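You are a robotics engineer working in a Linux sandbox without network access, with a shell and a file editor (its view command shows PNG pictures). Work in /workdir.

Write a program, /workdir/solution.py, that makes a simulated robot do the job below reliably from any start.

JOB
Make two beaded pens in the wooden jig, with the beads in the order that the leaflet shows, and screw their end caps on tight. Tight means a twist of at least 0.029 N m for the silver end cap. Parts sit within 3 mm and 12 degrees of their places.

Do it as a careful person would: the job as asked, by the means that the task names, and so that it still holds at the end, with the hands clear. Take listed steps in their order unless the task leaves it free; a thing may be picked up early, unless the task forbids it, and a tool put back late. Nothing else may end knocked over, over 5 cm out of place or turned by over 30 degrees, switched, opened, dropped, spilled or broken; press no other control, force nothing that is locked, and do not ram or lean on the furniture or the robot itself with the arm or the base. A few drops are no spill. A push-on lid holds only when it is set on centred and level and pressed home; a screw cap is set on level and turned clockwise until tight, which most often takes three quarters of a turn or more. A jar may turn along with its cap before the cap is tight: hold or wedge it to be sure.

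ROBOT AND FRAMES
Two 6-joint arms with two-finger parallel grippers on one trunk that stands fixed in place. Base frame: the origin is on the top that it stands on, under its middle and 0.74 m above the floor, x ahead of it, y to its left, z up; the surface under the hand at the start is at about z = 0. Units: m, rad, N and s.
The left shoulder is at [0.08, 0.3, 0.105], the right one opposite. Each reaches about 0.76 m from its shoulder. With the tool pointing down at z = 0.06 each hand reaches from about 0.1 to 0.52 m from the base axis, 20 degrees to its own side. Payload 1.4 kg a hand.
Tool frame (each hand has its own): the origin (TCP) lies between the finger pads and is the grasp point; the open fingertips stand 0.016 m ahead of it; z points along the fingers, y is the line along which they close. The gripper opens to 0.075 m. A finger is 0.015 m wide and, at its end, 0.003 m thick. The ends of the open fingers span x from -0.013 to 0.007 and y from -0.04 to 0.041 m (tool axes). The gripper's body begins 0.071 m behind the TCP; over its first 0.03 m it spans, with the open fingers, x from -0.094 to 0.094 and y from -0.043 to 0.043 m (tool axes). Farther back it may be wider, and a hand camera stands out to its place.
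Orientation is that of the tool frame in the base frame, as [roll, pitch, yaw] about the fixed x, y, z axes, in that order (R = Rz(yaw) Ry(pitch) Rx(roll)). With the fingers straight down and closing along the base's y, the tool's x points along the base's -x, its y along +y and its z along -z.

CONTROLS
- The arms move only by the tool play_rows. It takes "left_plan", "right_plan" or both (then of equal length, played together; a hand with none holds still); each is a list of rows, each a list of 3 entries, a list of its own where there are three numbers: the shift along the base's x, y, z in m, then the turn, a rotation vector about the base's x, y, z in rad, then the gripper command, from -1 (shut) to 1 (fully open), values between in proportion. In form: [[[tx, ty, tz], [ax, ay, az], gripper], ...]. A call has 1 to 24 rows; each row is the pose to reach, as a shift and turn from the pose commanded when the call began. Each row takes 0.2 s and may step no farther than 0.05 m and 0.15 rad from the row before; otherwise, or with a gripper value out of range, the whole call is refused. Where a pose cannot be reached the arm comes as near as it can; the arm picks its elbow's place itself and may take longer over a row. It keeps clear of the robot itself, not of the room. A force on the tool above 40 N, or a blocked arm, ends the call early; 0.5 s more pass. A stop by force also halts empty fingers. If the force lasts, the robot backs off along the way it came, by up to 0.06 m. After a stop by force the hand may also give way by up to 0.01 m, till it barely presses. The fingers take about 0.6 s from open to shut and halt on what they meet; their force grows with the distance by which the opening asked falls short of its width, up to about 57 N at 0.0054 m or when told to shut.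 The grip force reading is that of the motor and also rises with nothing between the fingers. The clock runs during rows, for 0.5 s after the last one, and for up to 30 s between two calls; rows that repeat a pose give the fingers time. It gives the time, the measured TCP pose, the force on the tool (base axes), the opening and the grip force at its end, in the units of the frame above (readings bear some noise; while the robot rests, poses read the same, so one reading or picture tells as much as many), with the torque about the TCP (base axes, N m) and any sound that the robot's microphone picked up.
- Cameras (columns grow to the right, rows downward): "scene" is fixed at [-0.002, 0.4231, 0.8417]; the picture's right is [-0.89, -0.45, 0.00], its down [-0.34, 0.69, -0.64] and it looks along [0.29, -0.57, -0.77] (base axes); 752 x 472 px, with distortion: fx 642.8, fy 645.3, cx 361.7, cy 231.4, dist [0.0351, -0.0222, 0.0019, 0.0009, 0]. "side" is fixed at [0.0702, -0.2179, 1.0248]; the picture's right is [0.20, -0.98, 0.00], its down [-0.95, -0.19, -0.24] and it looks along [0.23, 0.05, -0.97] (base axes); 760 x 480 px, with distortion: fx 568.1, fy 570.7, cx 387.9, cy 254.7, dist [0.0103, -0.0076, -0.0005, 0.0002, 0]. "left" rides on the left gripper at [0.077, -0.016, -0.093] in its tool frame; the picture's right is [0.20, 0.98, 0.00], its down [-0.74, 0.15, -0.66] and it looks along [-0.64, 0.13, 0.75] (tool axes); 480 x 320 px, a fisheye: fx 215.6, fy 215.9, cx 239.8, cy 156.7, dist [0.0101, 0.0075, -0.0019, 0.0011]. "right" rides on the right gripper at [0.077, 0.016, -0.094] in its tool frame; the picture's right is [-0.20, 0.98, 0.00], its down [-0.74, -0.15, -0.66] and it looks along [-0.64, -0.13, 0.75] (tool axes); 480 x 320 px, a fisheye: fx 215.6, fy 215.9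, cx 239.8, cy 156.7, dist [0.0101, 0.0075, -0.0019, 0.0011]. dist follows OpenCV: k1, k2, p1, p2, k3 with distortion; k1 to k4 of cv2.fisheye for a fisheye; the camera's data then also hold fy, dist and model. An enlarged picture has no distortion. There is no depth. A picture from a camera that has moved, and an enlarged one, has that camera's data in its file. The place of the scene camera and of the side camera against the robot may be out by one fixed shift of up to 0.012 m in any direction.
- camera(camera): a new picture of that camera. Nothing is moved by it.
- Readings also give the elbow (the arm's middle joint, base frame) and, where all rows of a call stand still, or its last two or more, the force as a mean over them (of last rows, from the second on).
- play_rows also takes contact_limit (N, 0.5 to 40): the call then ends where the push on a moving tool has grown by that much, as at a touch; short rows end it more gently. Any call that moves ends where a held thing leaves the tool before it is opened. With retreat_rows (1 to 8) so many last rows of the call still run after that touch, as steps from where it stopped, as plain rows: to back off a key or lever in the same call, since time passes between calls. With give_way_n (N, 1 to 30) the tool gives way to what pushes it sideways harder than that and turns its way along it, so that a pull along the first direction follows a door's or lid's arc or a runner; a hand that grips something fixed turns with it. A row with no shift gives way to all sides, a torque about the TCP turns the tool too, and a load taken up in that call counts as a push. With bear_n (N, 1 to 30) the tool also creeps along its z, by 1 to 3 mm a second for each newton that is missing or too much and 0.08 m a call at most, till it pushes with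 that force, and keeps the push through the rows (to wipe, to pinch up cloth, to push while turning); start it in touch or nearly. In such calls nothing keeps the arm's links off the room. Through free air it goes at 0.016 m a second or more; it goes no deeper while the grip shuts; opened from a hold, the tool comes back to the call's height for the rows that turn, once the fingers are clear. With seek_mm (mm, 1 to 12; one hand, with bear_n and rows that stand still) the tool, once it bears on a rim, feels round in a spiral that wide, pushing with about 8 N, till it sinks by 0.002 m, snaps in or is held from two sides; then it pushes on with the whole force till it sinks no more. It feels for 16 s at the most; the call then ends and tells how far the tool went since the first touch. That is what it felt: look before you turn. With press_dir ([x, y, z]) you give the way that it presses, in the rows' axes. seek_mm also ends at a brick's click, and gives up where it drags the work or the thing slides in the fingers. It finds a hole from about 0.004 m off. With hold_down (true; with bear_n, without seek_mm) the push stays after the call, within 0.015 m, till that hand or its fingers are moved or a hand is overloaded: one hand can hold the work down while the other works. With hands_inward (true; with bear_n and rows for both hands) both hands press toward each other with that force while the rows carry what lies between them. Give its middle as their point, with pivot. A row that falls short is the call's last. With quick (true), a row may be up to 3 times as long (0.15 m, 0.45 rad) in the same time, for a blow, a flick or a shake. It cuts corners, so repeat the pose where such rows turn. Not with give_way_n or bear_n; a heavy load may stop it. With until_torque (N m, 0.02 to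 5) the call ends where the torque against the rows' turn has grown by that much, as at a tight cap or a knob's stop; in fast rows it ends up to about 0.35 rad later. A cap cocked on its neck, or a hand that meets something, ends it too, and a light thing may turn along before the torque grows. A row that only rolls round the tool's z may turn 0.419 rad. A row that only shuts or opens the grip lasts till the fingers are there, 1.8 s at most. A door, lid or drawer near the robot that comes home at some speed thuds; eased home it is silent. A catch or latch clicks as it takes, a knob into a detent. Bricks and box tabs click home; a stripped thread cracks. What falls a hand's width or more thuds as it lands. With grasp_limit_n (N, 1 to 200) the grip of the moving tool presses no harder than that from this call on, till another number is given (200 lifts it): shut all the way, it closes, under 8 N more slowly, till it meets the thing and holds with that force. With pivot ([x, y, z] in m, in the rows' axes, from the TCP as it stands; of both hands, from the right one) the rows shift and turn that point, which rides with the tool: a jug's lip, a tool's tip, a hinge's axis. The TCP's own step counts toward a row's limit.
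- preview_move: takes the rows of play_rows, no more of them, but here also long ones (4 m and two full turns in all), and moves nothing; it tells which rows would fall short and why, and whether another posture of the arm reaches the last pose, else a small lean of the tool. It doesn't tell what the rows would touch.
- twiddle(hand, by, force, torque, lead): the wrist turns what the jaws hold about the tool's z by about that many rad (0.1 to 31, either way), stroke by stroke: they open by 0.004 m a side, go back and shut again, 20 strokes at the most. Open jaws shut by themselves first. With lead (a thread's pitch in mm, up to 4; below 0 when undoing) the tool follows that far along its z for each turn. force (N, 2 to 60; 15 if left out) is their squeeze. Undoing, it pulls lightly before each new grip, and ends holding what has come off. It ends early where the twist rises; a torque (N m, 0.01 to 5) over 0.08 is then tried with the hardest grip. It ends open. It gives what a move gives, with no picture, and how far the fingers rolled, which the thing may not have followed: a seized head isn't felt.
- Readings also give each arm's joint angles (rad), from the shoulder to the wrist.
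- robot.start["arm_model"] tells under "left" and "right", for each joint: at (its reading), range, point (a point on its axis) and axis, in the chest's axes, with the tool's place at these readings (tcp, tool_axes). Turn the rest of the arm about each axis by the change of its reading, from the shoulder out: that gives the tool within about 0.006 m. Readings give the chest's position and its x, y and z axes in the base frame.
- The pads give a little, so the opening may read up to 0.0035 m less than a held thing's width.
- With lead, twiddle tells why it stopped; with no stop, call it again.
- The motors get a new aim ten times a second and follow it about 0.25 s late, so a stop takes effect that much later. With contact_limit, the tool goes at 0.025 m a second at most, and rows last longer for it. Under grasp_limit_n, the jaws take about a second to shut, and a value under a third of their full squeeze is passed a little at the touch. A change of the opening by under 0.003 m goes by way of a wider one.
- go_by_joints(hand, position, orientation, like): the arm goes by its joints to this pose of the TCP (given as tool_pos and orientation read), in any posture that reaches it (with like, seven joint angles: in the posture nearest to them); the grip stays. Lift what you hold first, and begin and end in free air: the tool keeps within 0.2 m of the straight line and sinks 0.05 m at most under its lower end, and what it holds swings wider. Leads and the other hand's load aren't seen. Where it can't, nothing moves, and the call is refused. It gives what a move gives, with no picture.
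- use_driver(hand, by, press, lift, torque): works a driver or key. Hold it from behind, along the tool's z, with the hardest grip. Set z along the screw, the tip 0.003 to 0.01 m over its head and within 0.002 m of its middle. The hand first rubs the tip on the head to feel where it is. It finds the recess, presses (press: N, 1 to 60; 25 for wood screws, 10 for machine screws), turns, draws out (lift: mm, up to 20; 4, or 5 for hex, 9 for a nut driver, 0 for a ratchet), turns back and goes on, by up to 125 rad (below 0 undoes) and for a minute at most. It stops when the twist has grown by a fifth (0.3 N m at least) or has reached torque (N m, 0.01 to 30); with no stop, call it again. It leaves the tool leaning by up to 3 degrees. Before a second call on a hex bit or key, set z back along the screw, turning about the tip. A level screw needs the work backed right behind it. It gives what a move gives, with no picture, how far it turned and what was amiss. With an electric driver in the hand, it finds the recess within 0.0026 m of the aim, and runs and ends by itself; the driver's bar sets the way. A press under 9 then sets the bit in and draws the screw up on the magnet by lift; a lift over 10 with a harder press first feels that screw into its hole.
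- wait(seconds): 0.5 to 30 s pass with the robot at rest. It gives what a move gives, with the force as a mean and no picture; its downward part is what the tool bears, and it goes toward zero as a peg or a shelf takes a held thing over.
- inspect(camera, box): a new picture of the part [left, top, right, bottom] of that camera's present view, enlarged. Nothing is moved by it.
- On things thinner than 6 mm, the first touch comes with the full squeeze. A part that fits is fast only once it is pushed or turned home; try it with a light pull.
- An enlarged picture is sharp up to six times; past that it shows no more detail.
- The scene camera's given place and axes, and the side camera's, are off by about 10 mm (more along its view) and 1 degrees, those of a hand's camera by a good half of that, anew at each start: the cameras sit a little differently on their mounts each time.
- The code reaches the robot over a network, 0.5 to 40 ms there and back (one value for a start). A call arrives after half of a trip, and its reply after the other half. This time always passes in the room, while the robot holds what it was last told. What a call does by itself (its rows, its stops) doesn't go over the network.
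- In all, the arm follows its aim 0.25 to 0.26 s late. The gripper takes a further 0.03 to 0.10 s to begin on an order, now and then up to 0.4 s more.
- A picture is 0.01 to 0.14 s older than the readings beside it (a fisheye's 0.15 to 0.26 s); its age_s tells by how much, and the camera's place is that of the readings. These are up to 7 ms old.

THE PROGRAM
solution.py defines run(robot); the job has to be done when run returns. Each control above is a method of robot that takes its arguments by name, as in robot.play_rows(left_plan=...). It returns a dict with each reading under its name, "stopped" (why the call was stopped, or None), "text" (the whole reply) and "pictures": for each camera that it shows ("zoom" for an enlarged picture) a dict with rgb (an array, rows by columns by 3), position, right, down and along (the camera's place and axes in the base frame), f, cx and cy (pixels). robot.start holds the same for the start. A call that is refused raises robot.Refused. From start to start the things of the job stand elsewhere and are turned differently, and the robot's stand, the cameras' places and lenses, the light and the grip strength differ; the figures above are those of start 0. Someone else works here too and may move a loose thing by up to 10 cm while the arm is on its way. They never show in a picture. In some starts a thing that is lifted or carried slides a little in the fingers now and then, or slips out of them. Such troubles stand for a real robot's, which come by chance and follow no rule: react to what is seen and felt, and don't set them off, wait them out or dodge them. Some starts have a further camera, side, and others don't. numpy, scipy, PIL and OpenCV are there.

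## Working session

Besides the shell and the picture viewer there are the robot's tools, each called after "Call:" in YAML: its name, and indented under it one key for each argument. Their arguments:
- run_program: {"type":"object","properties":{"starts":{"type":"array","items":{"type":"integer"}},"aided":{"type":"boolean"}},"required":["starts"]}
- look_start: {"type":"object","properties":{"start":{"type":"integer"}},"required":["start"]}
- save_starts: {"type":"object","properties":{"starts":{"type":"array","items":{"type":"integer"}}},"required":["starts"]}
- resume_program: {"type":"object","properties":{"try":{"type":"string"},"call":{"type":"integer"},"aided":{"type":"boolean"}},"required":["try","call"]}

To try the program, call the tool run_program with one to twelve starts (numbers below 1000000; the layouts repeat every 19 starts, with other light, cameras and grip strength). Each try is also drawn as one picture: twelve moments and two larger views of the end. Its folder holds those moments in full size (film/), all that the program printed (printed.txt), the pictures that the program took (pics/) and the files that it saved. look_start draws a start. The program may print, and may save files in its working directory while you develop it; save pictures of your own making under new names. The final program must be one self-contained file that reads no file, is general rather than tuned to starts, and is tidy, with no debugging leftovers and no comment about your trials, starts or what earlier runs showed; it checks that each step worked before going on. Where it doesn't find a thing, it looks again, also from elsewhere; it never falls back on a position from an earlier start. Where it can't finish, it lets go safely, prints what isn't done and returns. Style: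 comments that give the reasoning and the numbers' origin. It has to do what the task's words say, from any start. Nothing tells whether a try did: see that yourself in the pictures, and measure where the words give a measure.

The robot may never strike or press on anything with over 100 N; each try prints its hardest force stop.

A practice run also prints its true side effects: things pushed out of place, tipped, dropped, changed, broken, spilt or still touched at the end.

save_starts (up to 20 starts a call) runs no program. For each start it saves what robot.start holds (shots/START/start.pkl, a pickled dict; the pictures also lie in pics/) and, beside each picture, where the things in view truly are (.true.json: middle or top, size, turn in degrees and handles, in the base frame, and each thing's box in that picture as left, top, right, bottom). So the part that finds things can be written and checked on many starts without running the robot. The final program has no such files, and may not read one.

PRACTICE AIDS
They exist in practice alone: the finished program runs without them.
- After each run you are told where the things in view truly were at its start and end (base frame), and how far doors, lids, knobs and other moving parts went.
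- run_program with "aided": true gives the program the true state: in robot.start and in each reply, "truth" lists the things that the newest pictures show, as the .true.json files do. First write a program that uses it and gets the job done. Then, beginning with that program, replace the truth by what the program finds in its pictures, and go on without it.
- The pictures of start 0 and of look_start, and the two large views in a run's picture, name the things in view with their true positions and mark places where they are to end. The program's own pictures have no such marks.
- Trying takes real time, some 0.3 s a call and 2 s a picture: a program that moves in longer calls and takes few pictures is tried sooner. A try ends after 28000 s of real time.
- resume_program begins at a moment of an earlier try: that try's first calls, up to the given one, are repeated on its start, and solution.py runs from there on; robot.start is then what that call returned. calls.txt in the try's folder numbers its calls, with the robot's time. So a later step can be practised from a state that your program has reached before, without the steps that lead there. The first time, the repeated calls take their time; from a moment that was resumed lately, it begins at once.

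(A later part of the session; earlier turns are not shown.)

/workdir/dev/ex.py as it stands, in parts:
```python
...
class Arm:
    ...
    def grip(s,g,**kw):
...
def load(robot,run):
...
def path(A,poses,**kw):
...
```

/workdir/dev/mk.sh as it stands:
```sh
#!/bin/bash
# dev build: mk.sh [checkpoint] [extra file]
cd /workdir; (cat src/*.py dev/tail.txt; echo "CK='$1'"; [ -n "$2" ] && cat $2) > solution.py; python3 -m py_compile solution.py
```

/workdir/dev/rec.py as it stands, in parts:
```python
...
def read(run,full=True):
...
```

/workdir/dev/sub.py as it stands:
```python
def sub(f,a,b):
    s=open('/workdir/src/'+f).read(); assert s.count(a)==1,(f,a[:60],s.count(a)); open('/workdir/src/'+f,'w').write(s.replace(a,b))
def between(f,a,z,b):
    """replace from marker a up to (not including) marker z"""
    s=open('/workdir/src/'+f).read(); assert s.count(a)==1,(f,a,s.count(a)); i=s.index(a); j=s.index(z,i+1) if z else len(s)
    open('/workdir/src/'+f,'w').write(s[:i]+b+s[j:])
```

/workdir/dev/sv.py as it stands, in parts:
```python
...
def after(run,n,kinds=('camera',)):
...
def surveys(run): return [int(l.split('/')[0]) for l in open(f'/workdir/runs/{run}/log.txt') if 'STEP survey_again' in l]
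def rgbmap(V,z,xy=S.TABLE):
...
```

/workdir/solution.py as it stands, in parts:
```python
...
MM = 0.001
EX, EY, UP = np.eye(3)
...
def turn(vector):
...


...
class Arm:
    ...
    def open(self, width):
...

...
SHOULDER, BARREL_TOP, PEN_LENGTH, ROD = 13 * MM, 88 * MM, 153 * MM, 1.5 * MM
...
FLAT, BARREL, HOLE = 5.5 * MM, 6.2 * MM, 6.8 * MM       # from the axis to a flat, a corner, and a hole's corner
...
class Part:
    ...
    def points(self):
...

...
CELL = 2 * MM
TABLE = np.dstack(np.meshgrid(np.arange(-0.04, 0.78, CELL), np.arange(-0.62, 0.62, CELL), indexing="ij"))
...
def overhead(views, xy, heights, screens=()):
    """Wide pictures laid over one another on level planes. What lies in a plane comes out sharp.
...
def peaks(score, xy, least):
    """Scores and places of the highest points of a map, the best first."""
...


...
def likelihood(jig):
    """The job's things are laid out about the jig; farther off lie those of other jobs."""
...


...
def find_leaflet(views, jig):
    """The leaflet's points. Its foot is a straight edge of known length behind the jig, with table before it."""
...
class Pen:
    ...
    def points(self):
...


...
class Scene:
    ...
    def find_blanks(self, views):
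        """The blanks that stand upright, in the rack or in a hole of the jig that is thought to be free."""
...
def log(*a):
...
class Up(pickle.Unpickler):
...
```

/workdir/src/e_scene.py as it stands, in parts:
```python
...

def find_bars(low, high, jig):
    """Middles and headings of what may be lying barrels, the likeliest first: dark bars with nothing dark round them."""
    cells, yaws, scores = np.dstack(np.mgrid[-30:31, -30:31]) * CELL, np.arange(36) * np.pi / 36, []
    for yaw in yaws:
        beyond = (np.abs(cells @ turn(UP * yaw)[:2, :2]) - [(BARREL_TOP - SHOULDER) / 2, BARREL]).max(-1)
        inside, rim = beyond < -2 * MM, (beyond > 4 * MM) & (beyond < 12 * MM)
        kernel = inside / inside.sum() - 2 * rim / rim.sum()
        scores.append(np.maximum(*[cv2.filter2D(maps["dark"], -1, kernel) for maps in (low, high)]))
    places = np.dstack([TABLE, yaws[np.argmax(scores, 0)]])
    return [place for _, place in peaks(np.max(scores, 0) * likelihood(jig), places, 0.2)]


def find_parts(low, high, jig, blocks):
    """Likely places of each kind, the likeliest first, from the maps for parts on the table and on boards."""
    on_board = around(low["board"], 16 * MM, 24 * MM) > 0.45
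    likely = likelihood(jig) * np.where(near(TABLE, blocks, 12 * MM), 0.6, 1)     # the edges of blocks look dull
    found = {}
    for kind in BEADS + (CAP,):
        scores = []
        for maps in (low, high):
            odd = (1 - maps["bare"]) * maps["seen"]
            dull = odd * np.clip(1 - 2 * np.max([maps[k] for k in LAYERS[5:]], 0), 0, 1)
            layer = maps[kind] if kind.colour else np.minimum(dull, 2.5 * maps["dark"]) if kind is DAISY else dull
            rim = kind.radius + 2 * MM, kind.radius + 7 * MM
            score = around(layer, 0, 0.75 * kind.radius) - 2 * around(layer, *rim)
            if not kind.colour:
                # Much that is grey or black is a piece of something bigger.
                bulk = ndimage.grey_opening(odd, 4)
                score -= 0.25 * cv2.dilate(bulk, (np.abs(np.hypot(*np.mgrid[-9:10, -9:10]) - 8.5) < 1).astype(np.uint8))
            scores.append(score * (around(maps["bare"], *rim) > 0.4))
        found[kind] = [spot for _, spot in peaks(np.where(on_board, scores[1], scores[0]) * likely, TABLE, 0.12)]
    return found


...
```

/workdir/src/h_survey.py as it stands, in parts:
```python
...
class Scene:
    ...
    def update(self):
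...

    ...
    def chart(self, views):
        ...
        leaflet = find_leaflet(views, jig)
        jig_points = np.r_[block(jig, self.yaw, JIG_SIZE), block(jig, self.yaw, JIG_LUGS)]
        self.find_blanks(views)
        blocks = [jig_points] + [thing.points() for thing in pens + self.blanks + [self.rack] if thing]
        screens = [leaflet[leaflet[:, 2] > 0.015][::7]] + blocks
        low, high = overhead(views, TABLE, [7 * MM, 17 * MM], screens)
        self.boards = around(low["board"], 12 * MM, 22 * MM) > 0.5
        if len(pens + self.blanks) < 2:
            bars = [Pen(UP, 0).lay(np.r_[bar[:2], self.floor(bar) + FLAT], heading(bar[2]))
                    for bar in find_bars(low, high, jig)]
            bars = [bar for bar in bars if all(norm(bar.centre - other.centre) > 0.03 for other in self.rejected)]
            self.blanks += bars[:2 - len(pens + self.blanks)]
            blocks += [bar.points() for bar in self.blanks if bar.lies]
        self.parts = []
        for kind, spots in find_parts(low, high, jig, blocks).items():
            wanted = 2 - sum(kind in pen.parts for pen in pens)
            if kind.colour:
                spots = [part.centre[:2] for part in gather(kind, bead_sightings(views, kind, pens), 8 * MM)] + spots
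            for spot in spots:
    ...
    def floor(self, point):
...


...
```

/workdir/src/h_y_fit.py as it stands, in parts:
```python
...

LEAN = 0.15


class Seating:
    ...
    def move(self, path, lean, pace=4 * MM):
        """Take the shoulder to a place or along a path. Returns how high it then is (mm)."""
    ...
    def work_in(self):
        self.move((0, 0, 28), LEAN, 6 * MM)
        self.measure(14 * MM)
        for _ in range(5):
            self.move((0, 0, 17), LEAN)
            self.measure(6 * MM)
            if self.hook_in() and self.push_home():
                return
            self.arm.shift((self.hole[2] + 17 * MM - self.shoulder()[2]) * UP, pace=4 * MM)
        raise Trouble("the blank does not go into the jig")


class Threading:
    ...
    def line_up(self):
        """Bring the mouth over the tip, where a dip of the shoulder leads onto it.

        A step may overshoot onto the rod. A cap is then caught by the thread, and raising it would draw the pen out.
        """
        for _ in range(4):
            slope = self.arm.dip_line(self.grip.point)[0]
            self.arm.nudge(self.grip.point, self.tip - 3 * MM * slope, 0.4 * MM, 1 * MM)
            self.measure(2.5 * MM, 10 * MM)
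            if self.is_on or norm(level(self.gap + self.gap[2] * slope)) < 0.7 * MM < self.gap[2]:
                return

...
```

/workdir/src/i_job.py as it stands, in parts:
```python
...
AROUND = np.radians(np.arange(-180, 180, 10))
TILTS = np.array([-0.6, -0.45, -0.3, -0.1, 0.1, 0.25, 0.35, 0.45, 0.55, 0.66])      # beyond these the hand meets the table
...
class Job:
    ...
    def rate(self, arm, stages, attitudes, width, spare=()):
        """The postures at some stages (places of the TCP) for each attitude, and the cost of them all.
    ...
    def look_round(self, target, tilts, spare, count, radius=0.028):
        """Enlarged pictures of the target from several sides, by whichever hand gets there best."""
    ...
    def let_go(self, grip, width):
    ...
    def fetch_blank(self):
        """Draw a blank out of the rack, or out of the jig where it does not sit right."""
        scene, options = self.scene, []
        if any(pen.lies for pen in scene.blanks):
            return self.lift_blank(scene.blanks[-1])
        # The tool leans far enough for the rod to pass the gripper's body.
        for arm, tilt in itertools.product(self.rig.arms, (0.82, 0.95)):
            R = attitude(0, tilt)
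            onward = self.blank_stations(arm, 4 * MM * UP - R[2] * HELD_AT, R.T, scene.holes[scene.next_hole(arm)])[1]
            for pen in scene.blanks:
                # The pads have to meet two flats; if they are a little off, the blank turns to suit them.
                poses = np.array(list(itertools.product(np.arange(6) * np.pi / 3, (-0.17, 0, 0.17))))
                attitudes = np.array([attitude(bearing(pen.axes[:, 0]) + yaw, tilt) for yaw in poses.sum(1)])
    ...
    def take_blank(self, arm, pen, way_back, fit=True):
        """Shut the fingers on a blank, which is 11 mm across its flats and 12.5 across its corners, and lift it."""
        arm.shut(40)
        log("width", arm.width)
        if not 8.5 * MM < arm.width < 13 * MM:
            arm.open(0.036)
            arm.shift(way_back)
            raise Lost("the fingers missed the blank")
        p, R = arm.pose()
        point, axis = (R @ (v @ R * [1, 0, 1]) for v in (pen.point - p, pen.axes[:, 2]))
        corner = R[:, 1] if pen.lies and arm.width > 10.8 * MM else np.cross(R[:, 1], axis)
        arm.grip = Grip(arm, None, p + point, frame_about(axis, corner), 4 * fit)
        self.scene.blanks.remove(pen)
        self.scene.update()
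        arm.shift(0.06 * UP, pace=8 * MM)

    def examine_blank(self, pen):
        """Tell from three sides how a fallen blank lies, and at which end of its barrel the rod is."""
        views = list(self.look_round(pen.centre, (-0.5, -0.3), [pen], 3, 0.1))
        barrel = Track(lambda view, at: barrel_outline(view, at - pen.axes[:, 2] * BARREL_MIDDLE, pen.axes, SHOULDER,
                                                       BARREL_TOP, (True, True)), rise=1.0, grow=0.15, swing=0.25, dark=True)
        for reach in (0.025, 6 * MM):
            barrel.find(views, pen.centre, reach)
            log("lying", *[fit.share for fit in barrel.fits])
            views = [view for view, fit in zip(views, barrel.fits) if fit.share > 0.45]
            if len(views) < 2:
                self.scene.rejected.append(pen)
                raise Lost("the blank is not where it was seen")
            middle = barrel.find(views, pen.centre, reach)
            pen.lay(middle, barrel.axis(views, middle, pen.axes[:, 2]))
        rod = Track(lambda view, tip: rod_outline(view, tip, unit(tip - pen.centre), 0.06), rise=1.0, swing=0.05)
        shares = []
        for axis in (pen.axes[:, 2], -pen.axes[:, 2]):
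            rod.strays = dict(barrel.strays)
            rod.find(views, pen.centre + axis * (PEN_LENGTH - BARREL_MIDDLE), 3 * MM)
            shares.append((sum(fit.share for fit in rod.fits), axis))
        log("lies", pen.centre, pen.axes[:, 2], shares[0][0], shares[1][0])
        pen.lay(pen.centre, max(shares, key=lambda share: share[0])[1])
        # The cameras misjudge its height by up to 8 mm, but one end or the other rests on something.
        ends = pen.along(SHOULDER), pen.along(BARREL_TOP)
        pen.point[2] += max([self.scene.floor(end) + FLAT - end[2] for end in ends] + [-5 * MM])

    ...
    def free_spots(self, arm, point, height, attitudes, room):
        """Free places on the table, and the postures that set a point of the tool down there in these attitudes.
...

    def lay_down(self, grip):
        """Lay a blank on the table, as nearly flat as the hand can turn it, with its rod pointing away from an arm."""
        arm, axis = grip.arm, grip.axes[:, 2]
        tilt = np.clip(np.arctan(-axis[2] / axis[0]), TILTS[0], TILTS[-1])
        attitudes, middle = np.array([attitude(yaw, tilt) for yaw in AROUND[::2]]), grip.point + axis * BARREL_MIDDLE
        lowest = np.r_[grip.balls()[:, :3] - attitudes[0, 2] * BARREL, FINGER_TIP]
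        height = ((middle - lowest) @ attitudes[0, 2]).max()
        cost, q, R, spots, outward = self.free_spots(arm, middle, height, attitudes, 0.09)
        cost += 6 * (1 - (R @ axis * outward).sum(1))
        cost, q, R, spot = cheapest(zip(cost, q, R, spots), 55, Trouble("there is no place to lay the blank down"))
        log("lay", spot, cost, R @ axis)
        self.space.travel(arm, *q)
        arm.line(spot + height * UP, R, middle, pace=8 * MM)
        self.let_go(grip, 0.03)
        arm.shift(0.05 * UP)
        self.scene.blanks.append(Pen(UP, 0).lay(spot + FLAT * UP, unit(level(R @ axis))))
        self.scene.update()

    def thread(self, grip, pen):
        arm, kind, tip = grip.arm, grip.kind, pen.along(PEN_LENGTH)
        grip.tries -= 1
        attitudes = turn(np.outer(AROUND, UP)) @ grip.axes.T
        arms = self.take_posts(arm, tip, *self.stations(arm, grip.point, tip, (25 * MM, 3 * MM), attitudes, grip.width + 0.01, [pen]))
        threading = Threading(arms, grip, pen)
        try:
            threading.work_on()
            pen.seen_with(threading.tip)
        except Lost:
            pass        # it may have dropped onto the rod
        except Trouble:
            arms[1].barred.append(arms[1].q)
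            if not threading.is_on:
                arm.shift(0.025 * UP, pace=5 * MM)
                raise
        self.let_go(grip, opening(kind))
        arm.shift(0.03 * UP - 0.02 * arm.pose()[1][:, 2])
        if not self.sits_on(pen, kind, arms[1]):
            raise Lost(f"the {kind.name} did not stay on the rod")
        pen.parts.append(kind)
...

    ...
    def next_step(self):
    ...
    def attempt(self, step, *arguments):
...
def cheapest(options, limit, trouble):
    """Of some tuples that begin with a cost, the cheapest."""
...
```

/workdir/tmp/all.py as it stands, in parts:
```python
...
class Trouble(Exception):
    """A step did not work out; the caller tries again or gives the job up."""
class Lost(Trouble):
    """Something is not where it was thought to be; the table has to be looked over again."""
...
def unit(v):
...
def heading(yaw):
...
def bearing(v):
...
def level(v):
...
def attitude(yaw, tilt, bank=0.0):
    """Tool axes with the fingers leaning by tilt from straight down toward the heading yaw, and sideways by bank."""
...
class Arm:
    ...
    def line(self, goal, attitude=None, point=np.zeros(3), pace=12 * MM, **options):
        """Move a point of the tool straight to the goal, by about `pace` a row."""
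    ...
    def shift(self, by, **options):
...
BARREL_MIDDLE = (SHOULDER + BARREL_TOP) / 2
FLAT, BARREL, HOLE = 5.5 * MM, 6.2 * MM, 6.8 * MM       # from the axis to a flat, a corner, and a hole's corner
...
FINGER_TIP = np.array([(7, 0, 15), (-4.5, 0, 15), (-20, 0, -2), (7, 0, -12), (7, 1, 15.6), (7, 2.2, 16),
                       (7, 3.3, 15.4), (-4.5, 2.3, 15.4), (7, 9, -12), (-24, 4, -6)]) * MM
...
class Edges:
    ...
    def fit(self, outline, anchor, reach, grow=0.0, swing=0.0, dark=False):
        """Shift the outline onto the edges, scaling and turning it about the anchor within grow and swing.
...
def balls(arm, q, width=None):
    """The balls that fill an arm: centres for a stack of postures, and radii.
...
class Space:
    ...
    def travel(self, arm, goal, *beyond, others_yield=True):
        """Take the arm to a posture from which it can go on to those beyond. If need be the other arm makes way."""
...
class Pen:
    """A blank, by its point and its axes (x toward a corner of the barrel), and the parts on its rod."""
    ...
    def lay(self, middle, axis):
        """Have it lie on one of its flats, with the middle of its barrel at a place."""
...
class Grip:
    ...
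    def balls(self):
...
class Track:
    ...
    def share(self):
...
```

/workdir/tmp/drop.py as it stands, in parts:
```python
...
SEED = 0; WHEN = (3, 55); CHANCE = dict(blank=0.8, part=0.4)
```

```bash
cd /workdir && dev/mk.sh && cat > tmp/bars.py <<'EOF'
import sys; sys.path[:0]=['/workdir/dev']
from sv import *
from solution import *
import re
def bars(darks, prior):
    cells, yaws, scores = np.dstack(np.mgrid[-30:31, -30:31]) * CELL, np.arange(36) * np.pi / 36, []
    for yaw in yaws:
        beyond = (np.abs(cells @ turn(UP * yaw)[:2, :2]) - [(BARREL_TOP - SHOULDER) / 2, BARREL]).max(-1)
        inside, rim = beyond < -2 * MM, (beyond > 4 * MM) & (beyond < 12 * MM)
        kernel = inside / inside.sum() - 2 * rim / rim.sum()
        scores.append([cv2.filter2D(d, -1, kernel) for d in darks])
    scores=np.array(scores); best=scores.reshape(-1,*scores.shape[2:]).argmax(0)
    places = np.dstack([TABLE, yaws[best//len(darks)], best%len(darks)])
    return peaks(scores.max((0,1)) * prior, places, 0.05)
H=np.array([7,17,28,39,49])*MM
ims=[]
for run in sys.argv[1:]:
    job,V=after(run,int(sorted(glob.glob(f'/workdir/runs/{run}/ck*.pkl'))[0][-8:-4]))
    for n in surveys(run)[:5]:
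        job,V=after(run,n); sc=job.scene
        V=V[:20]
        if len(V)<8: continue
        pens=[p for p in sc.pens if p]; sc.find_blanks(V); jig=np.mean(sc.holes,0)
        leaflet=find_leaflet(V,jig)
        screens=[leaflet[leaflet[:, 2] > 0.015][::7]]+[t.points() for t in pens+sc.blanks]
        maps=overhead(V,TABLE,H,screens)
        b=bars([m['dark'] for m in maps],likelihood(jig))
        print(run,n,len(pens),len(sc.blanks),' | '.join('%.2f (%d,%d) %d h%d'%(s,p[0]*1e3,p[1]*1e3,np.degrees(p[2]),p[3]) for s,p in b[:4]))
        if '194' in run:
            ims.append(np.hstack([rgbmap(V,z,TABLE[130:260,170:310]) for z in (0.007,0.028,0.049)]+[cv2.cvtColor((maps[2]['dark'][130:260,170:310]*255).astype(np.uint8),cv2.COLOR_GRAY2RGB)]))
if ims: cv2.imwrite('/workdir/tmp/m.png',cv2.resize(np.vstack(ims),None,fx=1.6,fy=1.6)[...,::-1])
EOF
python3 tmp/bars.py 057_start194 057_start190 057_start193 057_start195 056_start192 056_start190
```

```text
057_start194 88 0 1 0.48 (326,-181) 85 h3 | 0.22 (208,288) 85 h0 | 0.17 (238,320) 5 h0 | 0.17 (228,128) 85 h0
057_start194 198 0 1 0.45 (326,-183) 85 h3 | 0.21 (208,290) 85 h0 | 0.19 (-3,-375) 90 h4 | 0.18 (238,318) 5 h0
057_start194 303 0 1 0.44 (326,-181) 85 h3 | 0.24 (208,290) 85 h0 | 0.17 (238,318) 5 h0 | 0.16 (232,122) 85 h0
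057_start194 411 0 1 0.48 (326,-181) 85 h3 | 0.22 (208,288) 85 h0 | 0.20 (210,310) 85 h0 | 0.17 (232,122) 85 h0
057_start194 528 0 1 0.45 (326,-183) 85 h3 | 0.21 (-1,-375) 90 h4 | 0.20 (208,288) 85 h0 | 0.17 (238,318) 5 h0
057_start190 364 1 0 0.52 (454,-479) 160 h0 | 0.23 (210,288) 85 h0 | 0.20 (692,-315) 90 h0 | 0.19 (242,320) 5 h0
057_start193 76 0 1 0.68 (460,-35) 119 h0 | 0.27 (-40,106) 90 h4 | 0.19 (370,-119) 5 h0 | 0.19 (422,398) 175 h0
057_start193 375 0 1 0.58 (246,-103) 40 h0 | 0.29 (-40,-231) 0 h4 | 0.20 (-15,-223) 40 h4 | 0.18 (290,370) 5 h0
057_start195 76 0 2 0.28 (-40,90) 90 h3 | 0.26 (-40,122) 90 h3 | 0.17 (290,370) 5 h0 | 0.17 (398,400) 175 h0
056_start192 76 0 1 0.55 (338,-83) 100 h0 | 0.41 (-40,108) 90 h3 | 0.29 (400,452) 175 h0 | 0.28 (426,450) 175 h0
056_start192 190 0 1 0.68 (320,-55) 115 h0 | 0.29 (400,452) 175 h0 | 0.26 (424,450) 175 h0 | 0.22 (292,422) 5 h0
056_start190 117 1 0 0.49 (310,26) 45 h0 | 0.24 (210,290) 85 h0 | 0.23 (2,-35) 0 h4 | 0.20 (240,320) 5 h0
056_start190 309 1 0 0.65 (210,66) 100 h0 | 0.40 (-40,-163) 0 h0 | 0.23 (240,320) 5 h0 | 0.22 (210,290) 85 h0
```

```bash
cd /workdir && cat > tmp/ed.py <<'EOF'
import sys; sys.path.insert(0,'dev')
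from sub import *
between('e_scene.py','def find_bars(','def find_parts(','''def find_bars(views, jig, screens):
    """Middles and directions of what may be fallen barrels, the likeliest first: dark bars with nothing dark round them.

    They may lie on the table, on a board, or on the jig or the rack, or lean against these.
    """
    heights, yaws = np.array([7, 17, 28, 39, 49]) * MM, np.arange(36) * np.pi / 36
    cells, darks, scores = np.dstack(np.mgrid[-30:31, -30:31]) * CELL, overhead(views, TABLE, heights, screens), []
    for yaw in yaws:
        beyond = (np.abs(cells @ turn(UP * yaw)[:2, :2]) - [(BARREL_TOP - SHOULDER) / 2, BARREL]).max(-1)
        inside, rim = beyond < -2 * MM, (beyond > 4 * MM) & (beyond < 12 * MM)
        scores += [cv2.filter2D(maps["dark"], -1, inside / inside.sum() - 2 * rim / rim.sum()) for maps in darks]
    yaw, height = np.divmod(np.argmax(scores, 0), len(heights))
    bars = peaks(np.max(scores, 0) * likelihood(jig) * (TABLE[..., 0] > 0.04), np.dstack([TABLE, heights[height], yaws[yaw]]), 0.2)
    return [(bar[:3], heading(bar[3])) for _, bar in bars]


''')
sub('h_survey.py','''            bars = [Pen(UP, 0).lay(np.r_[bar[:2], self.floor(bar) + FLAT], heading(bar[2]))
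                    for bar in find_bars(low, high, jig)]
''','''            upright = [pen.points() for pen in pens + self.blanks]
            bars = [Pen(UP, 0).lay(*bar) for bar in find_bars(views, jig, screens[:1] + upright)]
''')
sub('i_job.py','''        corner = R[:, 1] if pen.lies and arm.width > 10.8 * MM else np.cross(R[:, 1], axis)
''','''        corner = turn(axis * np.pi / 6 * (pen.lies and arm.width > 10.8 * MM)) @ np.cross(R[:, 1], axis)
''')
sub('i_job.py','''        views = list(self.look_round(pen.centre, (-0.5, -0.3), [pen], 3, 0.1))
''','''        self.scene.rejected.append(copy.copy(pen))      # till it is borne out
        views = list(self.look_round(pen.centre, (-0.5, -0.3), [pen], 3, 0.1))
''')
sub('i_job.py','''            if len(views) < 2:
                self.scene.rejected.append(pen)
''','''            if len(views) < 2:
''')
sub('i_job.py','''            shares.append((sum(fit.share for fit in rod.fits), axis))
''','''            shares.append((np.mean([fit.share for fit in rod.fits]), axis))
''')
sub('i_job.py','''        pen.lay(pen.centre, max(shares, key=lambda share: share[0])[1])
''','''        share, axis = max(shares, key=lambda share: share[0])
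        if share < 0.4:
            raise Lost("what looked like a blank has no rod")
        self.scene.rejected.pop()
        pen.lay(pen.centre, axis)
''')
sub('i_job.py','''        if any(pen.lies for pen in scene.blanks):
''','''        if not scene.blanks:
            scene.rejected.clear()
            raise Lost("no blank is to be seen")
        if any(pen.lies for pen in scene.blanks):
''')
between('i_job.py','    def lay_down(','    def thread(','''    def lay_down(self, grip):
        """Lay a blank on the table, as nearly flat as the hand can turn it, and so that a hand can take it well."""
        arm, axis = grip.arm, grip.axes[:, 2]
        tilt = np.clip(np.arctan(-axis[2] / axis[0]), TILTS[0], TILTS[-1])
        attitudes, middle = np.array([attitude(yaw, tilt) for yaw in AROUND[::2]]), grip.point + axis * BARREL_MIDDLE
        lowest = np.r_[grip.balls()[:, :3] - attitudes[0, 2] * BARREL, FINGER_TIP]
        height = ((middle - lowest) @ attitudes[0, 2]).max()
        cost, q, R, spots, _ = self.free_spots(arm, middle, height, attitudes, 0.09)
        again = np.array([attitude(bearing(rod) + np.pi * RETAKE, -0.56) for rod in R @ axis])
        cost += np.min([self.rate(other, [spots + 0.07 * UP, spots + 0.02 * UP], again, 0.028)[1] for other in self.rig.arms], 0)
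        cost, q, R, spot = cheapest(zip(cost, q, R, spots), 75, Trouble("there is no place to lay the blank down"))
        log("lay", spot, cost, R @ axis)
        self.space.travel(arm, *q)
        arm.line(spot + height * UP, R, middle, pace=8 * MM)
        self.let_go(grip, 0.03)
        arm.shift(0.05 * UP)
        arm.barred.clear()
        self.scene.blanks.append(Pen(UP, 0).lay(spot + FLAT * UP, unit(level(R @ axis))))
        self.scene.update()

''')
EOF
python3 tmp/ed.py && grep -n "def attitude" -A12 src/*.py | head -30; grep -h " lift " runs/05[67]*/log.txt | head -20
```

```text
src/a_geom.py:66:def attitude(yaw, tilt, bank=0.0):
src/a_geom.py-67-    """Tool axes with the fingers leaning by tilt from straight down toward the heading yaw, and sideways by bank."""
src/a_geom.py-68-    return turn(UP * yaw) @ turn(-EY * tilt) @ np.diag([-1.0, 1.0, -1.0]) @ turn(EX * bank)
src/a_geom.py-69-
src/a_geom.py-70-
src/a_geom.py-71-def frame_about(axis, toward=EX):
src/a_geom.py-72-    """Axes whose z is the given one and whose x lies as near to `toward` as it can."""
src/a_geom.py-73-    z = unit(axis)
src/a_geom.py-74-    y = np.cross(z, toward)
src/a_geom.py-75-    y = unit(y if norm(y) > 0.1 else np.cross(z, np.roll(toward, 1)))
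src/a_geom.py-76-    return np.column_stack([np.cross(y, z), y, z])
src/a_geom.py-77-
src/a_geom.py-78-
220/225s f19 lift left 4.69 -0.12 True
248/265s f22 lift left 6.27 -0.32 True
298/336s f29 lift left 51.6 0.68 False
407/441s f32 lift left 14.3 0.68 False
179/179s f10 lift right 1.57 -0.42 True
294/304s f13 lift right 4.45 -0.52 True
231/235s f41 lift right 4.18 -0.42 True
315/328s f56 lift right 14 0.6 False
341/356s f59 lift right 14.3 0.66 False
464/484s f65 lift right 14.3 0.66 False
492/533s f68 lift right 14.3 0.66 False
520/579s f71 lift right 14.3 0.66 False
548/626s f74 lift right 14.3 0.66 False
576/674s f77 lift right 14.3 0.66 False
178/188s f10 lift left 14.4 0.36 False
212/239s f13 lift right 14.2 0.66 False
242/282s f16 lift right 14.1 0.66 False
272/325s f19 lift right 14.1 0.66 False
305/369s f22 lift right 14.1 0.66 False
335/413s f25 lift right 14.3 0.66 False
```

```bash
cd /workdir && python3 - <<'EOF'
import sys; sys.path.insert(0,'dev')
from sub import *
sub('i_job.py','bearing(rod) + np.pi * RETAKE','bearing(rod)')
EOF
cat > tmp/lay.py <<'EOF'
def DEV(job):
    laid = 0
    for _ in range(22):
        st = job.next_step()
        if None not in job.scene.pens: break
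        if st[0].__name__ == 'seat_blank' and laid == 2 - job.scene.pens.count(None):
            laid += 1; st = (job.lay_down, st[1])
        job.attempt(st[0], *st[1])
    log('LEFT', job.scene.pens.count(None))
EOF
dev/mk.sh "" tmp/lay.py
```

```text
(no output)
```

Call:
run_program:
  starts: [190,193,194,197]

```text
start 190: the program ran to its end; ended at 251 s after 200 calls; force stops 0; side effects: none; picture: runs/058_start190/film.png
truly, at the start (base frame, m): pen blank middle [0.417, 0.09, 0.082], turned -85.0 degrees; purple round bead middle [0.346, 0.235, 0.008], turned 160.0 degrees; black daisy bead middle [0.25, -0.042, 0.009], turned -87.0 degrees; yellow drum bead middle [0.248, -0.083, 0.007], turned 98.0 degrees; pink round bead middle [0.093, 0.008, 0.007], turned 30.0 degrees; pen blank middle [0.421, 0.018, 0.082], turned -85.0 degrees; purple round bead middle [0.211, -0.092, 0.008], turned 100.0 degrees; black daisy bead middle [0.376, -0.259, 0.009], turned -11.0 degrees; yellow drum bead middle [0.272, -0.29, 0.017], turned 130.0 degrees; pink round bead middle [0.331, -0.459, 0.007], turned 139.0 degrees; silver end cap middle [0.322, 0.072, 0.017], turned -45.0 degrees; silver end cap middle [0.425, -0.064, 0.007], turned 18.0 degrees; bearing cover middle [0.365, 0.3, 0.005], turned -87.0 degrees; bearing cover middle [0.365, 0.36, 0.005], turned -93.0 degrees; catch tray middle [0.48, 0.325, 0.009], turned -90.0 degrees; crank handle middle [0.237, 0.321, 0.009], turned -90.0 degrees
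truly, at the end (base frame, m): pen blank middle [0.325, -0.13, 0.082], turned -31.0 degrees; purple round bead middle [0.346, 0.235, 0.008], turned 160.0 degrees; black daisy bead middle [0.25, -0.042, 0.009], turned -87.0 degrees; yellow drum bead middle [0.248, -0.083, 0.007], turned 98.0 degrees; pink round bead middle [0.093, 0.008, 0.007], turned 30.0 degrees; pen blank middle [0.325, -0.05, 0.082], turned -29.0 degrees; purple round bead middle [0.211, -0.092, 0.008], turned 100.0 degrees; black daisy bead middle [0.376, -0.259, 0.009], turned -11.0 degrees; yellow drum bead middle [0.272, -0.29, 0.017], turned 130.0 degrees; pink round bead middle [0.331, -0.459, 0.007], turned 139.0 degrees; silver end cap middle [0.322, 0.072, 0.017], turned -45.0 degrees; silver end cap middle [0.425, -0.064, 0.007], turned 18.0 degrees; bead board middle [0.305, 0.11, 0.008], turned -90.0 degrees; bead board middle [0.216, -0.304, 0.008], turned -112.0 degrees; pen blank rack middle [0.418, 0.054, 0.02], turned -85.0 degrees; leaflet middle [0.588, -0.069, 0.133], turned -92.0 degrees

start 193: the program ran to its end; ended at 267 s after 204 calls; force stops 0; side effects: none; picture: runs/058_start193/film.png
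truly, at the start (base frame, m): pen blank middle [0.518, 0.24, 0.082], turned -100.0 degrees; purple round bead middle [0.227, 0.063, 0.008], turned 23.0 degrees; black daisy bead middle [0.499, 0.109, 0.009], turned 173.0 degrees; yellow drum bead middle [0.232, -0.028, 0.007], turned 120.0 degrees; pink round bead middle [0.279, 0.051, 0.007], turned -20.0 degrees; pen blank middle [0.503, 0.17, 0.082], turned -100.0 degrees; purple round bead middle [0.246, -0.316, 0.008], turned -118.0 degrees; black daisy bead middle [0.35, -0.234, 0.019], turned -152.0 degrees; yellow drum bead middle [0.227, -0.202, 0.007], turned 8.0 degrees; pink round bead middle [0.517, 0.015, 0.007], turned -46.0 degrees; silver end cap middle [0.368, 0.271, 0.007], turned 124.0 degrees; silver end cap middle [0.386, -0.253, 0.017], turned -104.0 degrees; bearing cover middle [0.415, 0.35, 0.005], turned -87.0 degrees; bead board middle [0.358, -0.266, 0.008], turned -90.0 degrees; bearing cover middle [0.415, 0.41, 0.005], turned -93.0 degrees; pen blank rack middle [0.51, 0.205, 0.02], turned -100.0 degrees
truly, at the end (base frame, m): pen blank middle [0.375, 0.0, 0.082], turned -151.0 degrees; purple round bead middle [0.227, 0.063, 0.008], turned 23.0 degrees; black daisy bead middle [0.499, 0.109, 0.009], turned 173.0 degrees; yellow drum bead middle [0.232, -0.028, 0.007], turned 120.0 degrees; pink round bead middle [0.279, 0.051, 0.007], turned -20.0 degrees; pen blank middle [0.375, -0.08, 0.082], turned -152.0 degrees; purple round bead middle [0.246, -0.316, 0.008], turned -118.0 degrees; black daisy bead middle [0.35, -0.234, 0.019], turned -152.0 degrees; yellow drum bead middle [0.227, -0.202, 0.007], turned 8.0 degrees; pink round bead middle [0.517, 0.015, 0.007],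 turned -46.0 degrees; silver end cap middle [0.368, 0.271, 0.007], turned 124.0 degrees; silver end cap middle [0.386, -0.253, 0.017], turned -104.0 degrees; bead board middle [0.355, 0.16, 0.008], turned -90.0 degrees; bead board middle [0.358, -0.266, 0.008], turned -90.0 degrees; pen blank rack middle [0.509, 0.205, 0.02], turned -100.0 degrees; bearing cover middle [0.415, 0.35, 0.005], turned -87.0 degrees

start 194: the program ran to its end; ended at 160 s after 142 calls; force stops 0; side effects: none; picture: runs/058_start194/film.png
truly, at the start (base frame, m): pen blank middle [0.492, 0.153, 0.082], turned -73.0 degrees; purple round bead middle [0.406, -0.131, 0.008], turned -66.0 degrees; black daisy bead middle [0.229, 0.13, 0.009], turned 150.0 degrees; yellow drum bead middle [0.245, -0.185, 0.007], turned 121.0 degrees; pink round bead middle [0.219, 0.065, 0.007], turned -33.0 degrees; pen blank middle [0.51, 0.083, 0.082], turned -73.0 degrees; purple round bead middle [0.256, -0.082, 0.008], turned -67.0 degrees; black daisy bead middle [0.458, -0.159, 0.009], turned 133.0 degrees; yellow drum bead middle [0.379, -0.044, 0.007], turned 169.0 degrees; pink round bead middle [0.427, -0.088, 0.007], turned -12.0 degrees; silver end cap middle [0.322, 0.159, 0.017], turned -82.0 degrees; silver end cap middle [0.412, -0.215, 0.007], turned 118.0 degrees; bearing cover middle [0.365, 0.3, 0.005], turned -87.0 degrees; bearing cover middle [0.365, 0.36, 0.005], turned -93.0 degrees; catch tray middle [0.48, 0.325, 0.009], turned -90.0 degrees; bead board middle [0.305, -0.29, 0.008], turned -90.0 degrees
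truly, at the end (base frame, m): pen blank middle [0.325, -0.13, 0.082], turned -150.0 degrees; purple round bead middle [0.406, -0.131, 0.008], turned -66.0 degrees; black daisy bead middle [0.229, 0.13, 0.009], turned 150.0 degrees; yellow drum bead middle [0.245, -0.185, 0.007], turned 121.0 degrees; pink round bead middle [0.219, 0.065, 0.007], turned -33.0 degrees; pen blank middle [0.325, -0.05, 0.082], turned -31.0 degrees; purple round bead middle [0.256, -0.082, 0.008], turned -67.0 degrees; black daisy bead middle [0.458, -0.159, 0.009], turned 133.0 degrees; yellow drum bead middle [0.379, -0.044, 0.007], turned 169.0 degrees; pink round bead middle [0.427, -0.088, 0.007], turned -12.0 degrees; silver end cap middle [0.322, 0.159, 0.017], turned -82.0 degrees; silver end cap middle [0.412, -0.215, 0.007], turned 118.0 degrees; bead board middle [0.305, -0.29, 0.008], turned -90.0 degrees; bead board middle [0.364, 0.096, 0.008], turned -99.0 degrees; leaflet middle [0.592, -0.187, 0.133], turned -91.0 degrees; pen blank rack middle [0.499, 0.118, 0.02], turned -73.0 degrees
Trouble: there is no place to lay the blank down
Trouble: there is no place to lay the blank down

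start 197: the program ran to its end; ended at 651 s after 541 calls; force stops 0; side effects: none; picture: runs/058_start197/film.png
truly, at the start (base frame, m): pen blank middle [0.513, 0.19, 0.082], turned -97.0 degrees; purple round bead middle [0.684, 0.076, 0.008], turned 151.0 degrees; black daisy bead middle [0.456, -0.062, 0.009], turned -132.0 degrees; yellow drum bead middle [0.306, 0.272, 0.007], turned -145.0 degrees; pink round bead middle [0.44, 0.173, 0.007], turned -115.0 degrees; pen blank middle [0.501, 0.119, 0.082], turned -97.0 degrees; purple round bead middle [0.264, -0.245, 0.008], turned -8.0 degrees; black daisy bead middle [0.412, -0.245, 0.009], turned 28.0 degrees; yellow drum bead middle [0.277, -0.122, 0.017], turned 33.0 degrees; pink round bead middle [0.227, -0.044, 0.008], turned 93.0 degrees; silver end cap middle [0.197, 0.043, 0.007], turned 153.0 degrees; silver end cap middle [0.419, -0.201, 0.007], turned 141.0 degrees; bearing cover middle [0.415, 0.35, 0.005], turned -87.0 degrees; bearing cover middle [0.415, 0.41, 0.005], turned -93.0 degrees; crank handle middle [0.287, 0.371, 0.009], turned -90.0 degrees; bead board middle [0.355, 0.16, 0.008], turned -90.0 degrees
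truly, at the end (base frame, m): pen blank middle [0.375, -0.08, 0.082], turned -151.0 degrees; purple round bead middle [0.684, 0.076, 0.008], turned 151.0 degrees; black daisy bead middle [0.456, -0.062, 0.009], turned -132.0 degrees; yellow drum bead middle [0.306, 0.272, 0.007], turned -145.0 degrees; pink round bead middle [0.44, 0.173, 0.007], turned -115.0 degrees; pen blank middle [0.375, 0.0, 0.082], turned -91.0 degrees; purple round bead middle [0.264, -0.245, 0.008], turned -8.0 degrees; black daisy bead middle [0.412, -0.245, 0.009], turned 28.0 degrees; yellow drum bead middle [0.277, -0.122, 0.017], turned 33.0 degrees; pink round bead middle [0.227, -0.044, 0.008], turned 93.0 degrees; silver end cap middle [0.261, 0.06, 0.007], turned 156.0 degrees; silver end cap middle [0.419, -0.201, 0.007], turned 141.0 degrees; bead board middle [0.255, -0.129, 0.008], turned -91.0 degrees; bead board middle [0.355, 0.16, 0.008], turned -90.0 degrees; pen blank rack middle [0.506, 0.156, 0.02], turned -97.0 degrees; leaflet middle [0.627, -0.177, 0.133], turned -93.0 degrees
Trouble: the blank does not go into the jig
Trouble: the blank does not go into the jig
Trouble: the blank does not go into the jig
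Trouble: the blank does not go into the jig
```

```bash
cd /workdir; for r in 190 193 194 197; do echo "== $r"; grep -E "STEP|TROUBLE|lies| lift | lay |width|LEFT|posts" runs/058_start$r/log.txt | cut -c1-130 | head -44; done
```

```text
== 190
0/0s f0 STEP first_survey
63/49s f6 STEP fetch_blank
69/71s f7 width 0.01
70/73s f7 STEP seat_blank
70/73s f7 lay [447.6 -344.7 0.0] 2.04 [-171.6 -973.4 151.6]
76/86s f7 STEP fetch_blank
89/101s f10 lies [439.2 -347.3 13.1] [-182.4 -982.2 -44.0] 0.884 0.399
91/101s f10 lift right 1.49 -0.6 True
97/114s f10 width 0.0116
98/116s f10 STEP seat_blank
98/116s f10 posts right 2.79 0.0295 [2.2 2.3 2.5]
130/150s f18 STEP fetch_blank
137/165s f19 width 0.0101
138/167s f19 STEP seat_blank
138/167s f19 lay [447.6 -344.7 0.0] 2.3 [-171.8 -974.5 144.2]
144/183s f19 STEP fetch_blank
157/198s f22 lies [438.9 -346.9 11.3] [-177.8 -984.0 5.1] 0.831 0.424
159/198s f22 lift right 1.12 -0.6 True
167/215s f22 width 0.0116
168/218s f22 STEP seat_blank
168/218s f22 posts right 2.86 0.0769 [2.2 2.3 2.5]
200/251s f30 STEP fetch_part purple bead
200/251s f30 LEFT 0
== 193
0/0s f0 STEP first_survey
63/49s f6 STEP fetch_blank
70/70s f7 width 0.0101
71/72s f7 STEP seat_blank
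71/72s f7 lay [272.8 -74.7 0.0] 2.54 [-929.7 -338.4 145.7]
77/86s f7 STEP fetch_blank
90/103s f10 lies [270.7 -76.9 4.4] [-942.3 -334.0 -21.8] 0.524 0.136
92/103s f10 lift left 2.06 -0.54 True
98/117s f10 width 0.0118
99/119s f10 STEP seat_blank
99/119s f10 posts left 2.69 0.00672 [1.7 1.9 2.1]
131/153s f18 STEP fetch_blank
138/164s f19 width 0.0099
139/166s f19 STEP seat_blank
139/166s f19 lay [272.8 -74.7 0.0] 2.4 [-928.4 -337.9 154.4]
145/184s f19 STEP fetch_blank
161/210s f22 lies [269.5 -73.9 -4.5] [-946.4 -322.7 10.5] 0.734 0.145
163/210s f22 lift left 1.55 -0.54 True
171/229s f22 width 0.0116
172/231s f22 STEP seat_blank
172/231s f22 posts left 2.73 0.0217 [1.9 2.0 2.3]
204/267s f30 STEP fetch_part purple bead
204/267s f30 LEFT 0
== 194
0/0s f0 STEP first_survey
63/51s f6 STEP fetch_blank
72/73s f7 width 0.0098
73/75s f7 STEP seat_blank
73/75s f7 TROUBLE there is no place to lay the blank down 
73/75s f7 STEP seat_blank
73/75s f7 posts left 4.99 0.057 [1.2 1.3 1.7]
104/109s f15 STEP fetch_blank
110/120s f16 width 0.01
111/122s f16 STEP seat_blank
111/122s f16 TROUBLE there is no place to lay the blank down 
111/122s f16 STEP seat_blank
111/122s f16 posts left 4.46 0.0398 [1.6 1.7 2.0]
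142/159s f24 STEP fetch_part purple bead
142/159s f24 LEFT 0
== 197
0/0s f0 STEP first_survey
63/51s f6 STEP fetch_blank
70/70s f7 width 0.0101
71/72s f7 STEP seat_blank
71/72s f7 lay [270.7 28.2 0.0] 2.39 [-929.7 -338.4 145.4]
77/87s f7 STEP fetch_blank
90/105s f10 lies [272.1 27.1 7.3] [-941.5 -336.8 -11.1] 0.759 0.188
92/105s f10 lift left 1.54 -0.6 True
97/111s f10 width 0.0114
98/114s f10 STEP seat_blank
98/114s f10 posts left 2.72 0.00835 [1.7 1.8 2.1]
173/199s f22 TROUBLE the blank does not go into the jig 
173/199s f22 STEP seat_blank
173/199s f22 posts left 6.16 0.19 [1.4 1.5 1.6]
249/285s f34 TROUBLE the blank does not go into the jig 
249/285s f34 STEP seat_blank
249/285s f34 posts left 8.99 6.34 [0.6 0.9 1.2]
325/375s f46 TROUBLE the blank does not go into the jig 
325/375s f46 STEP seat_blank
325/375s f46 posts left 10.7 8.01 [1.7 1.8 2.1]
401/461s f58 TROUBLE the blank does not go into the jig 
401/461s f58 STEP lay_down
401/461s f58 lay [270.7 28.2 0.0] 4.9 [-939.4 -342.9 -0.0]
407/473s f58 STEP fetch_blank
422/493s f61 lies [268.0 28.7 6.0] [-938.9 -344.2 -3.5] 0.827 0.176
424/493s f61 lift left 1.6 -0.6 True
433/510s f61 width 0.0113
434/512s f61 STEP seat_blank
434/512s f61 posts left 2.72 0.00828 [1.6 1.7 2.0]
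466/546s f69 STEP fetch_blank
474/557s f70 width 0.0101
475/559s f70 STEP seat_blank
475/559s f70 lay [270.7 28.2 0.0] 2.32 [-929.7 -338.4 145.8]
481/575s f70 STEP fetch_blank
496/596s f73 lies [266.6 31.7 4.0] [-943.6 -331.0 0.0] 0.791 0.164
498/596s f73 lift left 1.86 -0.6 True
508/615s f73 width 0.0114
509/617s f73 STEP seat_blank
509/617s f73 posts left 2.75 0.023 [1.9 2.0 2.3]
541/651s f81 STEP fetch_part purple bead
541/651s f81 LEFT 0
```

```bash
cd /workdir && sed -n '/^97\//,/^175\//p' runs/058_start197/log.txt | cut -c1-170 | head -50; echo; sed -n '/^433\//,/^466\//p' runs/058_start197/log.txt | cut -c1-170
```

```text
97/111s f10 width 0.0114
98/114s f10 STEP seat_blank
98/114s f10 posts left 2.72 0.00835 [1.7 1.8 2.1]
107/126s f12 pen 0.869 0.895 [-4.6 -0.5 31.3] [-0.4 0.2 1.8] [-3.0 7.2 0.9]
111/129s f14 pen 0.911 0.834 [-1.7 1.2 16.3] [0.2 -0.3 -0.4] [3.1 -5.8 -0.9]
115/134s f14 move [-0.7 -0.8 0.7]
117/136s f14 move [0.2 -0.3 -0.5]
119/139s f14 move [0.1 -0.1 -0.1]
124/143s f16 pen 0.918 0.73 [-1.2 1.2 12.4] [-0.2 0.3 -0.1] [-0.2 -1.1 -0.1]
128/148s f16 move [-1.1 -0.5 0.6]
130/151s f16 move [-0.1 -0.4 -0.7]
132/154s f16 move [0.2 0.5 -0.6]
137/157s f18 pen 0.922 0.791 [-0.9 -1.2 14.6] [-0.1 0.1 -0.0] [0.1 -1.7 -0.1]
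141/162s f18 move [-1.0 -1.2 1.0]
143/164s f18 move [-0.1 -0.9 -0.8]
145/167s f18 move [-0.2 -0.7 -0.3]
150/171s f20 pen 0.929 0.745 [-0.8 1.5 12.3] [0.3 -0.3 -0.1] [1.1 -1.0 -0.2]
154/176s f20 move [-1.1 -1.0 0.2]
156/178s f20 move [-0.2 -0.4 -0.9]
158/181s f20 move [-0.2 -0.3 -0.2]
163/185s f22 pen 0.919 0.739 [-1.1 1.4 13.3] [0.1 -0.2 -0.1] [1.0 -1.4 -0.3]
167/190s f22 move [-0.6 -0.4 0.7]
169/192s f22 move [0.2 -0.3 -0.9]
171/195s f22 move [-0.2 -0.0 -0.2]
173/199s f22 TROUBLE the blank does not go into the jig 
173/199s f22 STEP seat_blank
173/199s f22 posts left 6.16 0.19 [1.4 1.5 1.6]
183/214s f24 pen 0.885 0.834 [-3.3 0.5 29.1] [-1.9 -0.2 1.9] [-8.8 -1.3 1.2]
187/217s f26 pen 0.873 0.728 [-0.3 0.8 16.8] [-0.2 -0.1 -0.2] [7.0 3.0 -1.2]
191/221s f26 move [-2.2 -0.2 0.7]
193/224s f26 move [-0.6 -0.0 -0.0]
195/227s f26 move [-0.8 -0.5 0.5]
200/230s f28 pen 0.863 0.776 [-0.6 0.7 13.8] [-0.3 0.0 -0.3] [3.2 -0.1 -0.4]
204/235s f28 move [-2.7 -0.4 0.5]
206/237s f28 move [-0.8 0.1 -0.6]
208/240s f28 move [-1.1 -0.0 -0.4]
213/244s f30 pen 0.862 0.789 [-1.1 0.6 13.4] [-0.3 -0.1 0.1] [2.7 0.3 -0.4]
217/249s f30 move [-3.0 -0.2 0.7]
219/251s f30 move [-0.8 0.3 -0.5]
221/254s f30 move [-0.6 -0.0 -0.3]
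226/257s f32 pen 0.862 0.783 [-0.2 1.3 13.6] [0.2 0.0 -0.1] [2.7 -0.1 -0.4]
230/262s f32 move [-2.7 -0.4 0.6]
232/265s f32 move [-0.5 0.3 -0.5]
234/268s f32 move [-0.8 0.3 -0.4]
239/271s f34 pen 0.872 0.782 [-0.3 0.3 15.5] [-0.1 0.0 0.0] [1.0 -0.4 -0.1]
243/276s f34 move [-2.2 -0.2 -0.3]
245/278s f34 move [-0.7 0.3 -0.8]
247/281s f34 move [-0.9 -0.0 -0.1]
249/285s f34 TROUBLE the blank does not go into the jig 
249/285s f34 STEP seat_blank

433/510s f61 width 0.0113
434/512s f61 STEP seat_blank
434/512s f61 posts left 2.72 0.00828 [1.6 1.7 2.0]
443/526s f63 pen 0.917 0.88 [-4.8 1.4 24.4] [-1.5 1.8 -2.9] [-0.5 -3.0 -0.2]
447/529s f65 pen 0.937 0.831 [-1.3 1.9 16.9] [0.1 -0.1 0.2] [1.8 -4.0 -0.6]
451/533s f65 move [-1.2 -0.3 1.0]
453/536s f65 move [-0.4 0.1 -3.7]
455/538s f65 move [-0.5 -0.5 -8.6]
457/538s f67 pen 0.912 0.831 [-0.5 -0.5 -8.5] [0.2 -0.3 0.1] [-0.9 4.0 -0.0]
459/540s f67 move [0.1 -0.3 -8.7]
461/543s f67 move [0.2 -0.0 -24.6]
466/546s f69 seated 0.898 [0.2 -0.7 0.3]
```

```bash
cd /workdir && cat > tmp/t6.py <<'EOF'
import sys; sys.path[:0]=['/workdir/dev']
from sv import *
from solution import *
job=S.Up(open('/workdir/runs/058_start194/ck0073.pkl','rb')).load(); self=job
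grip=next(a.grip for a in job.rig.arms if a.grip)
arm, axis = grip.arm, grip.axes[:, 2]
tilt = np.clip(np.arctan(-axis[2] / axis[0]), TILTS[0], TILTS[-1])
attitudes, middle = np.array([attitude(yaw, tilt) for yaw in AROUND[::2]]), grip.point + axis * BARREL_MIDDLE
lowest = np.r_[grip.balls()[:, :3] - attitudes[0, 2] * BARREL, FINGER_TIP]
height = ((middle - lowest) @ attitudes[0, 2]).max()
for room in (0.09,0.075,0.06):
    cost, q, R, spots, _ = self.free_spots(arm, middle, height, attitudes, room)
    again = np.array([attitude(bearing(rod), -0.56) for rod in R @ axis])
    c2= np.min([self.rate(other, [spots + 0.07 * UP, spots + 0.02 * UP], again, 0.028)[1] for other in self.rig.arms], 0)
    i=np.argmin(cost+c2); print(room,len(cost)//18,cost.min(),(cost+c2).min(),spots[i],R[i]@axis)
EOF
python3 tmp/t6.py
```

```text
0.09 4 inf inf [ 0.41 -0.27  0.  ] [-0.99 -0.    0.14]
0.075 7 3.7423250604248564 5.801867346574845 [ 0.23 -0.04  0.  ] [0.49 0.86 0.14]
0.06 13 1.8285211969517685 2.2518356322960322 [0.27 0.07 0.  ] [-0.49 -0.86  0.14]
```

```bash
cd /workdir && python3 - <<'EOF'
import sys; sys.path.insert(0,'dev')
from sub import *
sub('i_job.py','height, attitudes, 0.09)','height, attitudes, 0.065)')
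sub('h_y_fit.py','''        for _ in range(5):
            self.move((0, 0, 17), LEAN)''','''        for _ in range(4):
            self.move((0, 0, 17), LEAN)''')
sub('h_y_fit.py','''        raise Trouble("the blank does not go into the jig")''','''        if self.grip.width > BY_CORNERS:
            # It may have rolled between the pads, so the next try takes its corners to be 20 degrees farther on.
            self.grip.axes = self.grip.axes @ turn(-UP * np.pi / 9)
        raise Trouble("the blank does not go into the jig")''')
sub('h_y_fit.py','''LEAN = 0.15
''','''LEAN = 0.15
BY_CORNERS = 10.8 * MM      # the opening reads 10 mm on a blank's flats and over 11 mm on its corners
''')
sub('i_job.py','arm.width > 10.8 * MM','arm.width > BY_CORNERS')
EOF
cat > tmp/dropp.py <<'EOF'
exec(open('/workdir/tmp/drop.py').read())
DROP = dict(blank=0, part=3); SEED = 3; WHEN = (3, 60); CHANCE = dict(blank=0, part=0.5)
EOF
dev/mk.sh "" tmp/dropp.py
```

```text
(no output)
```

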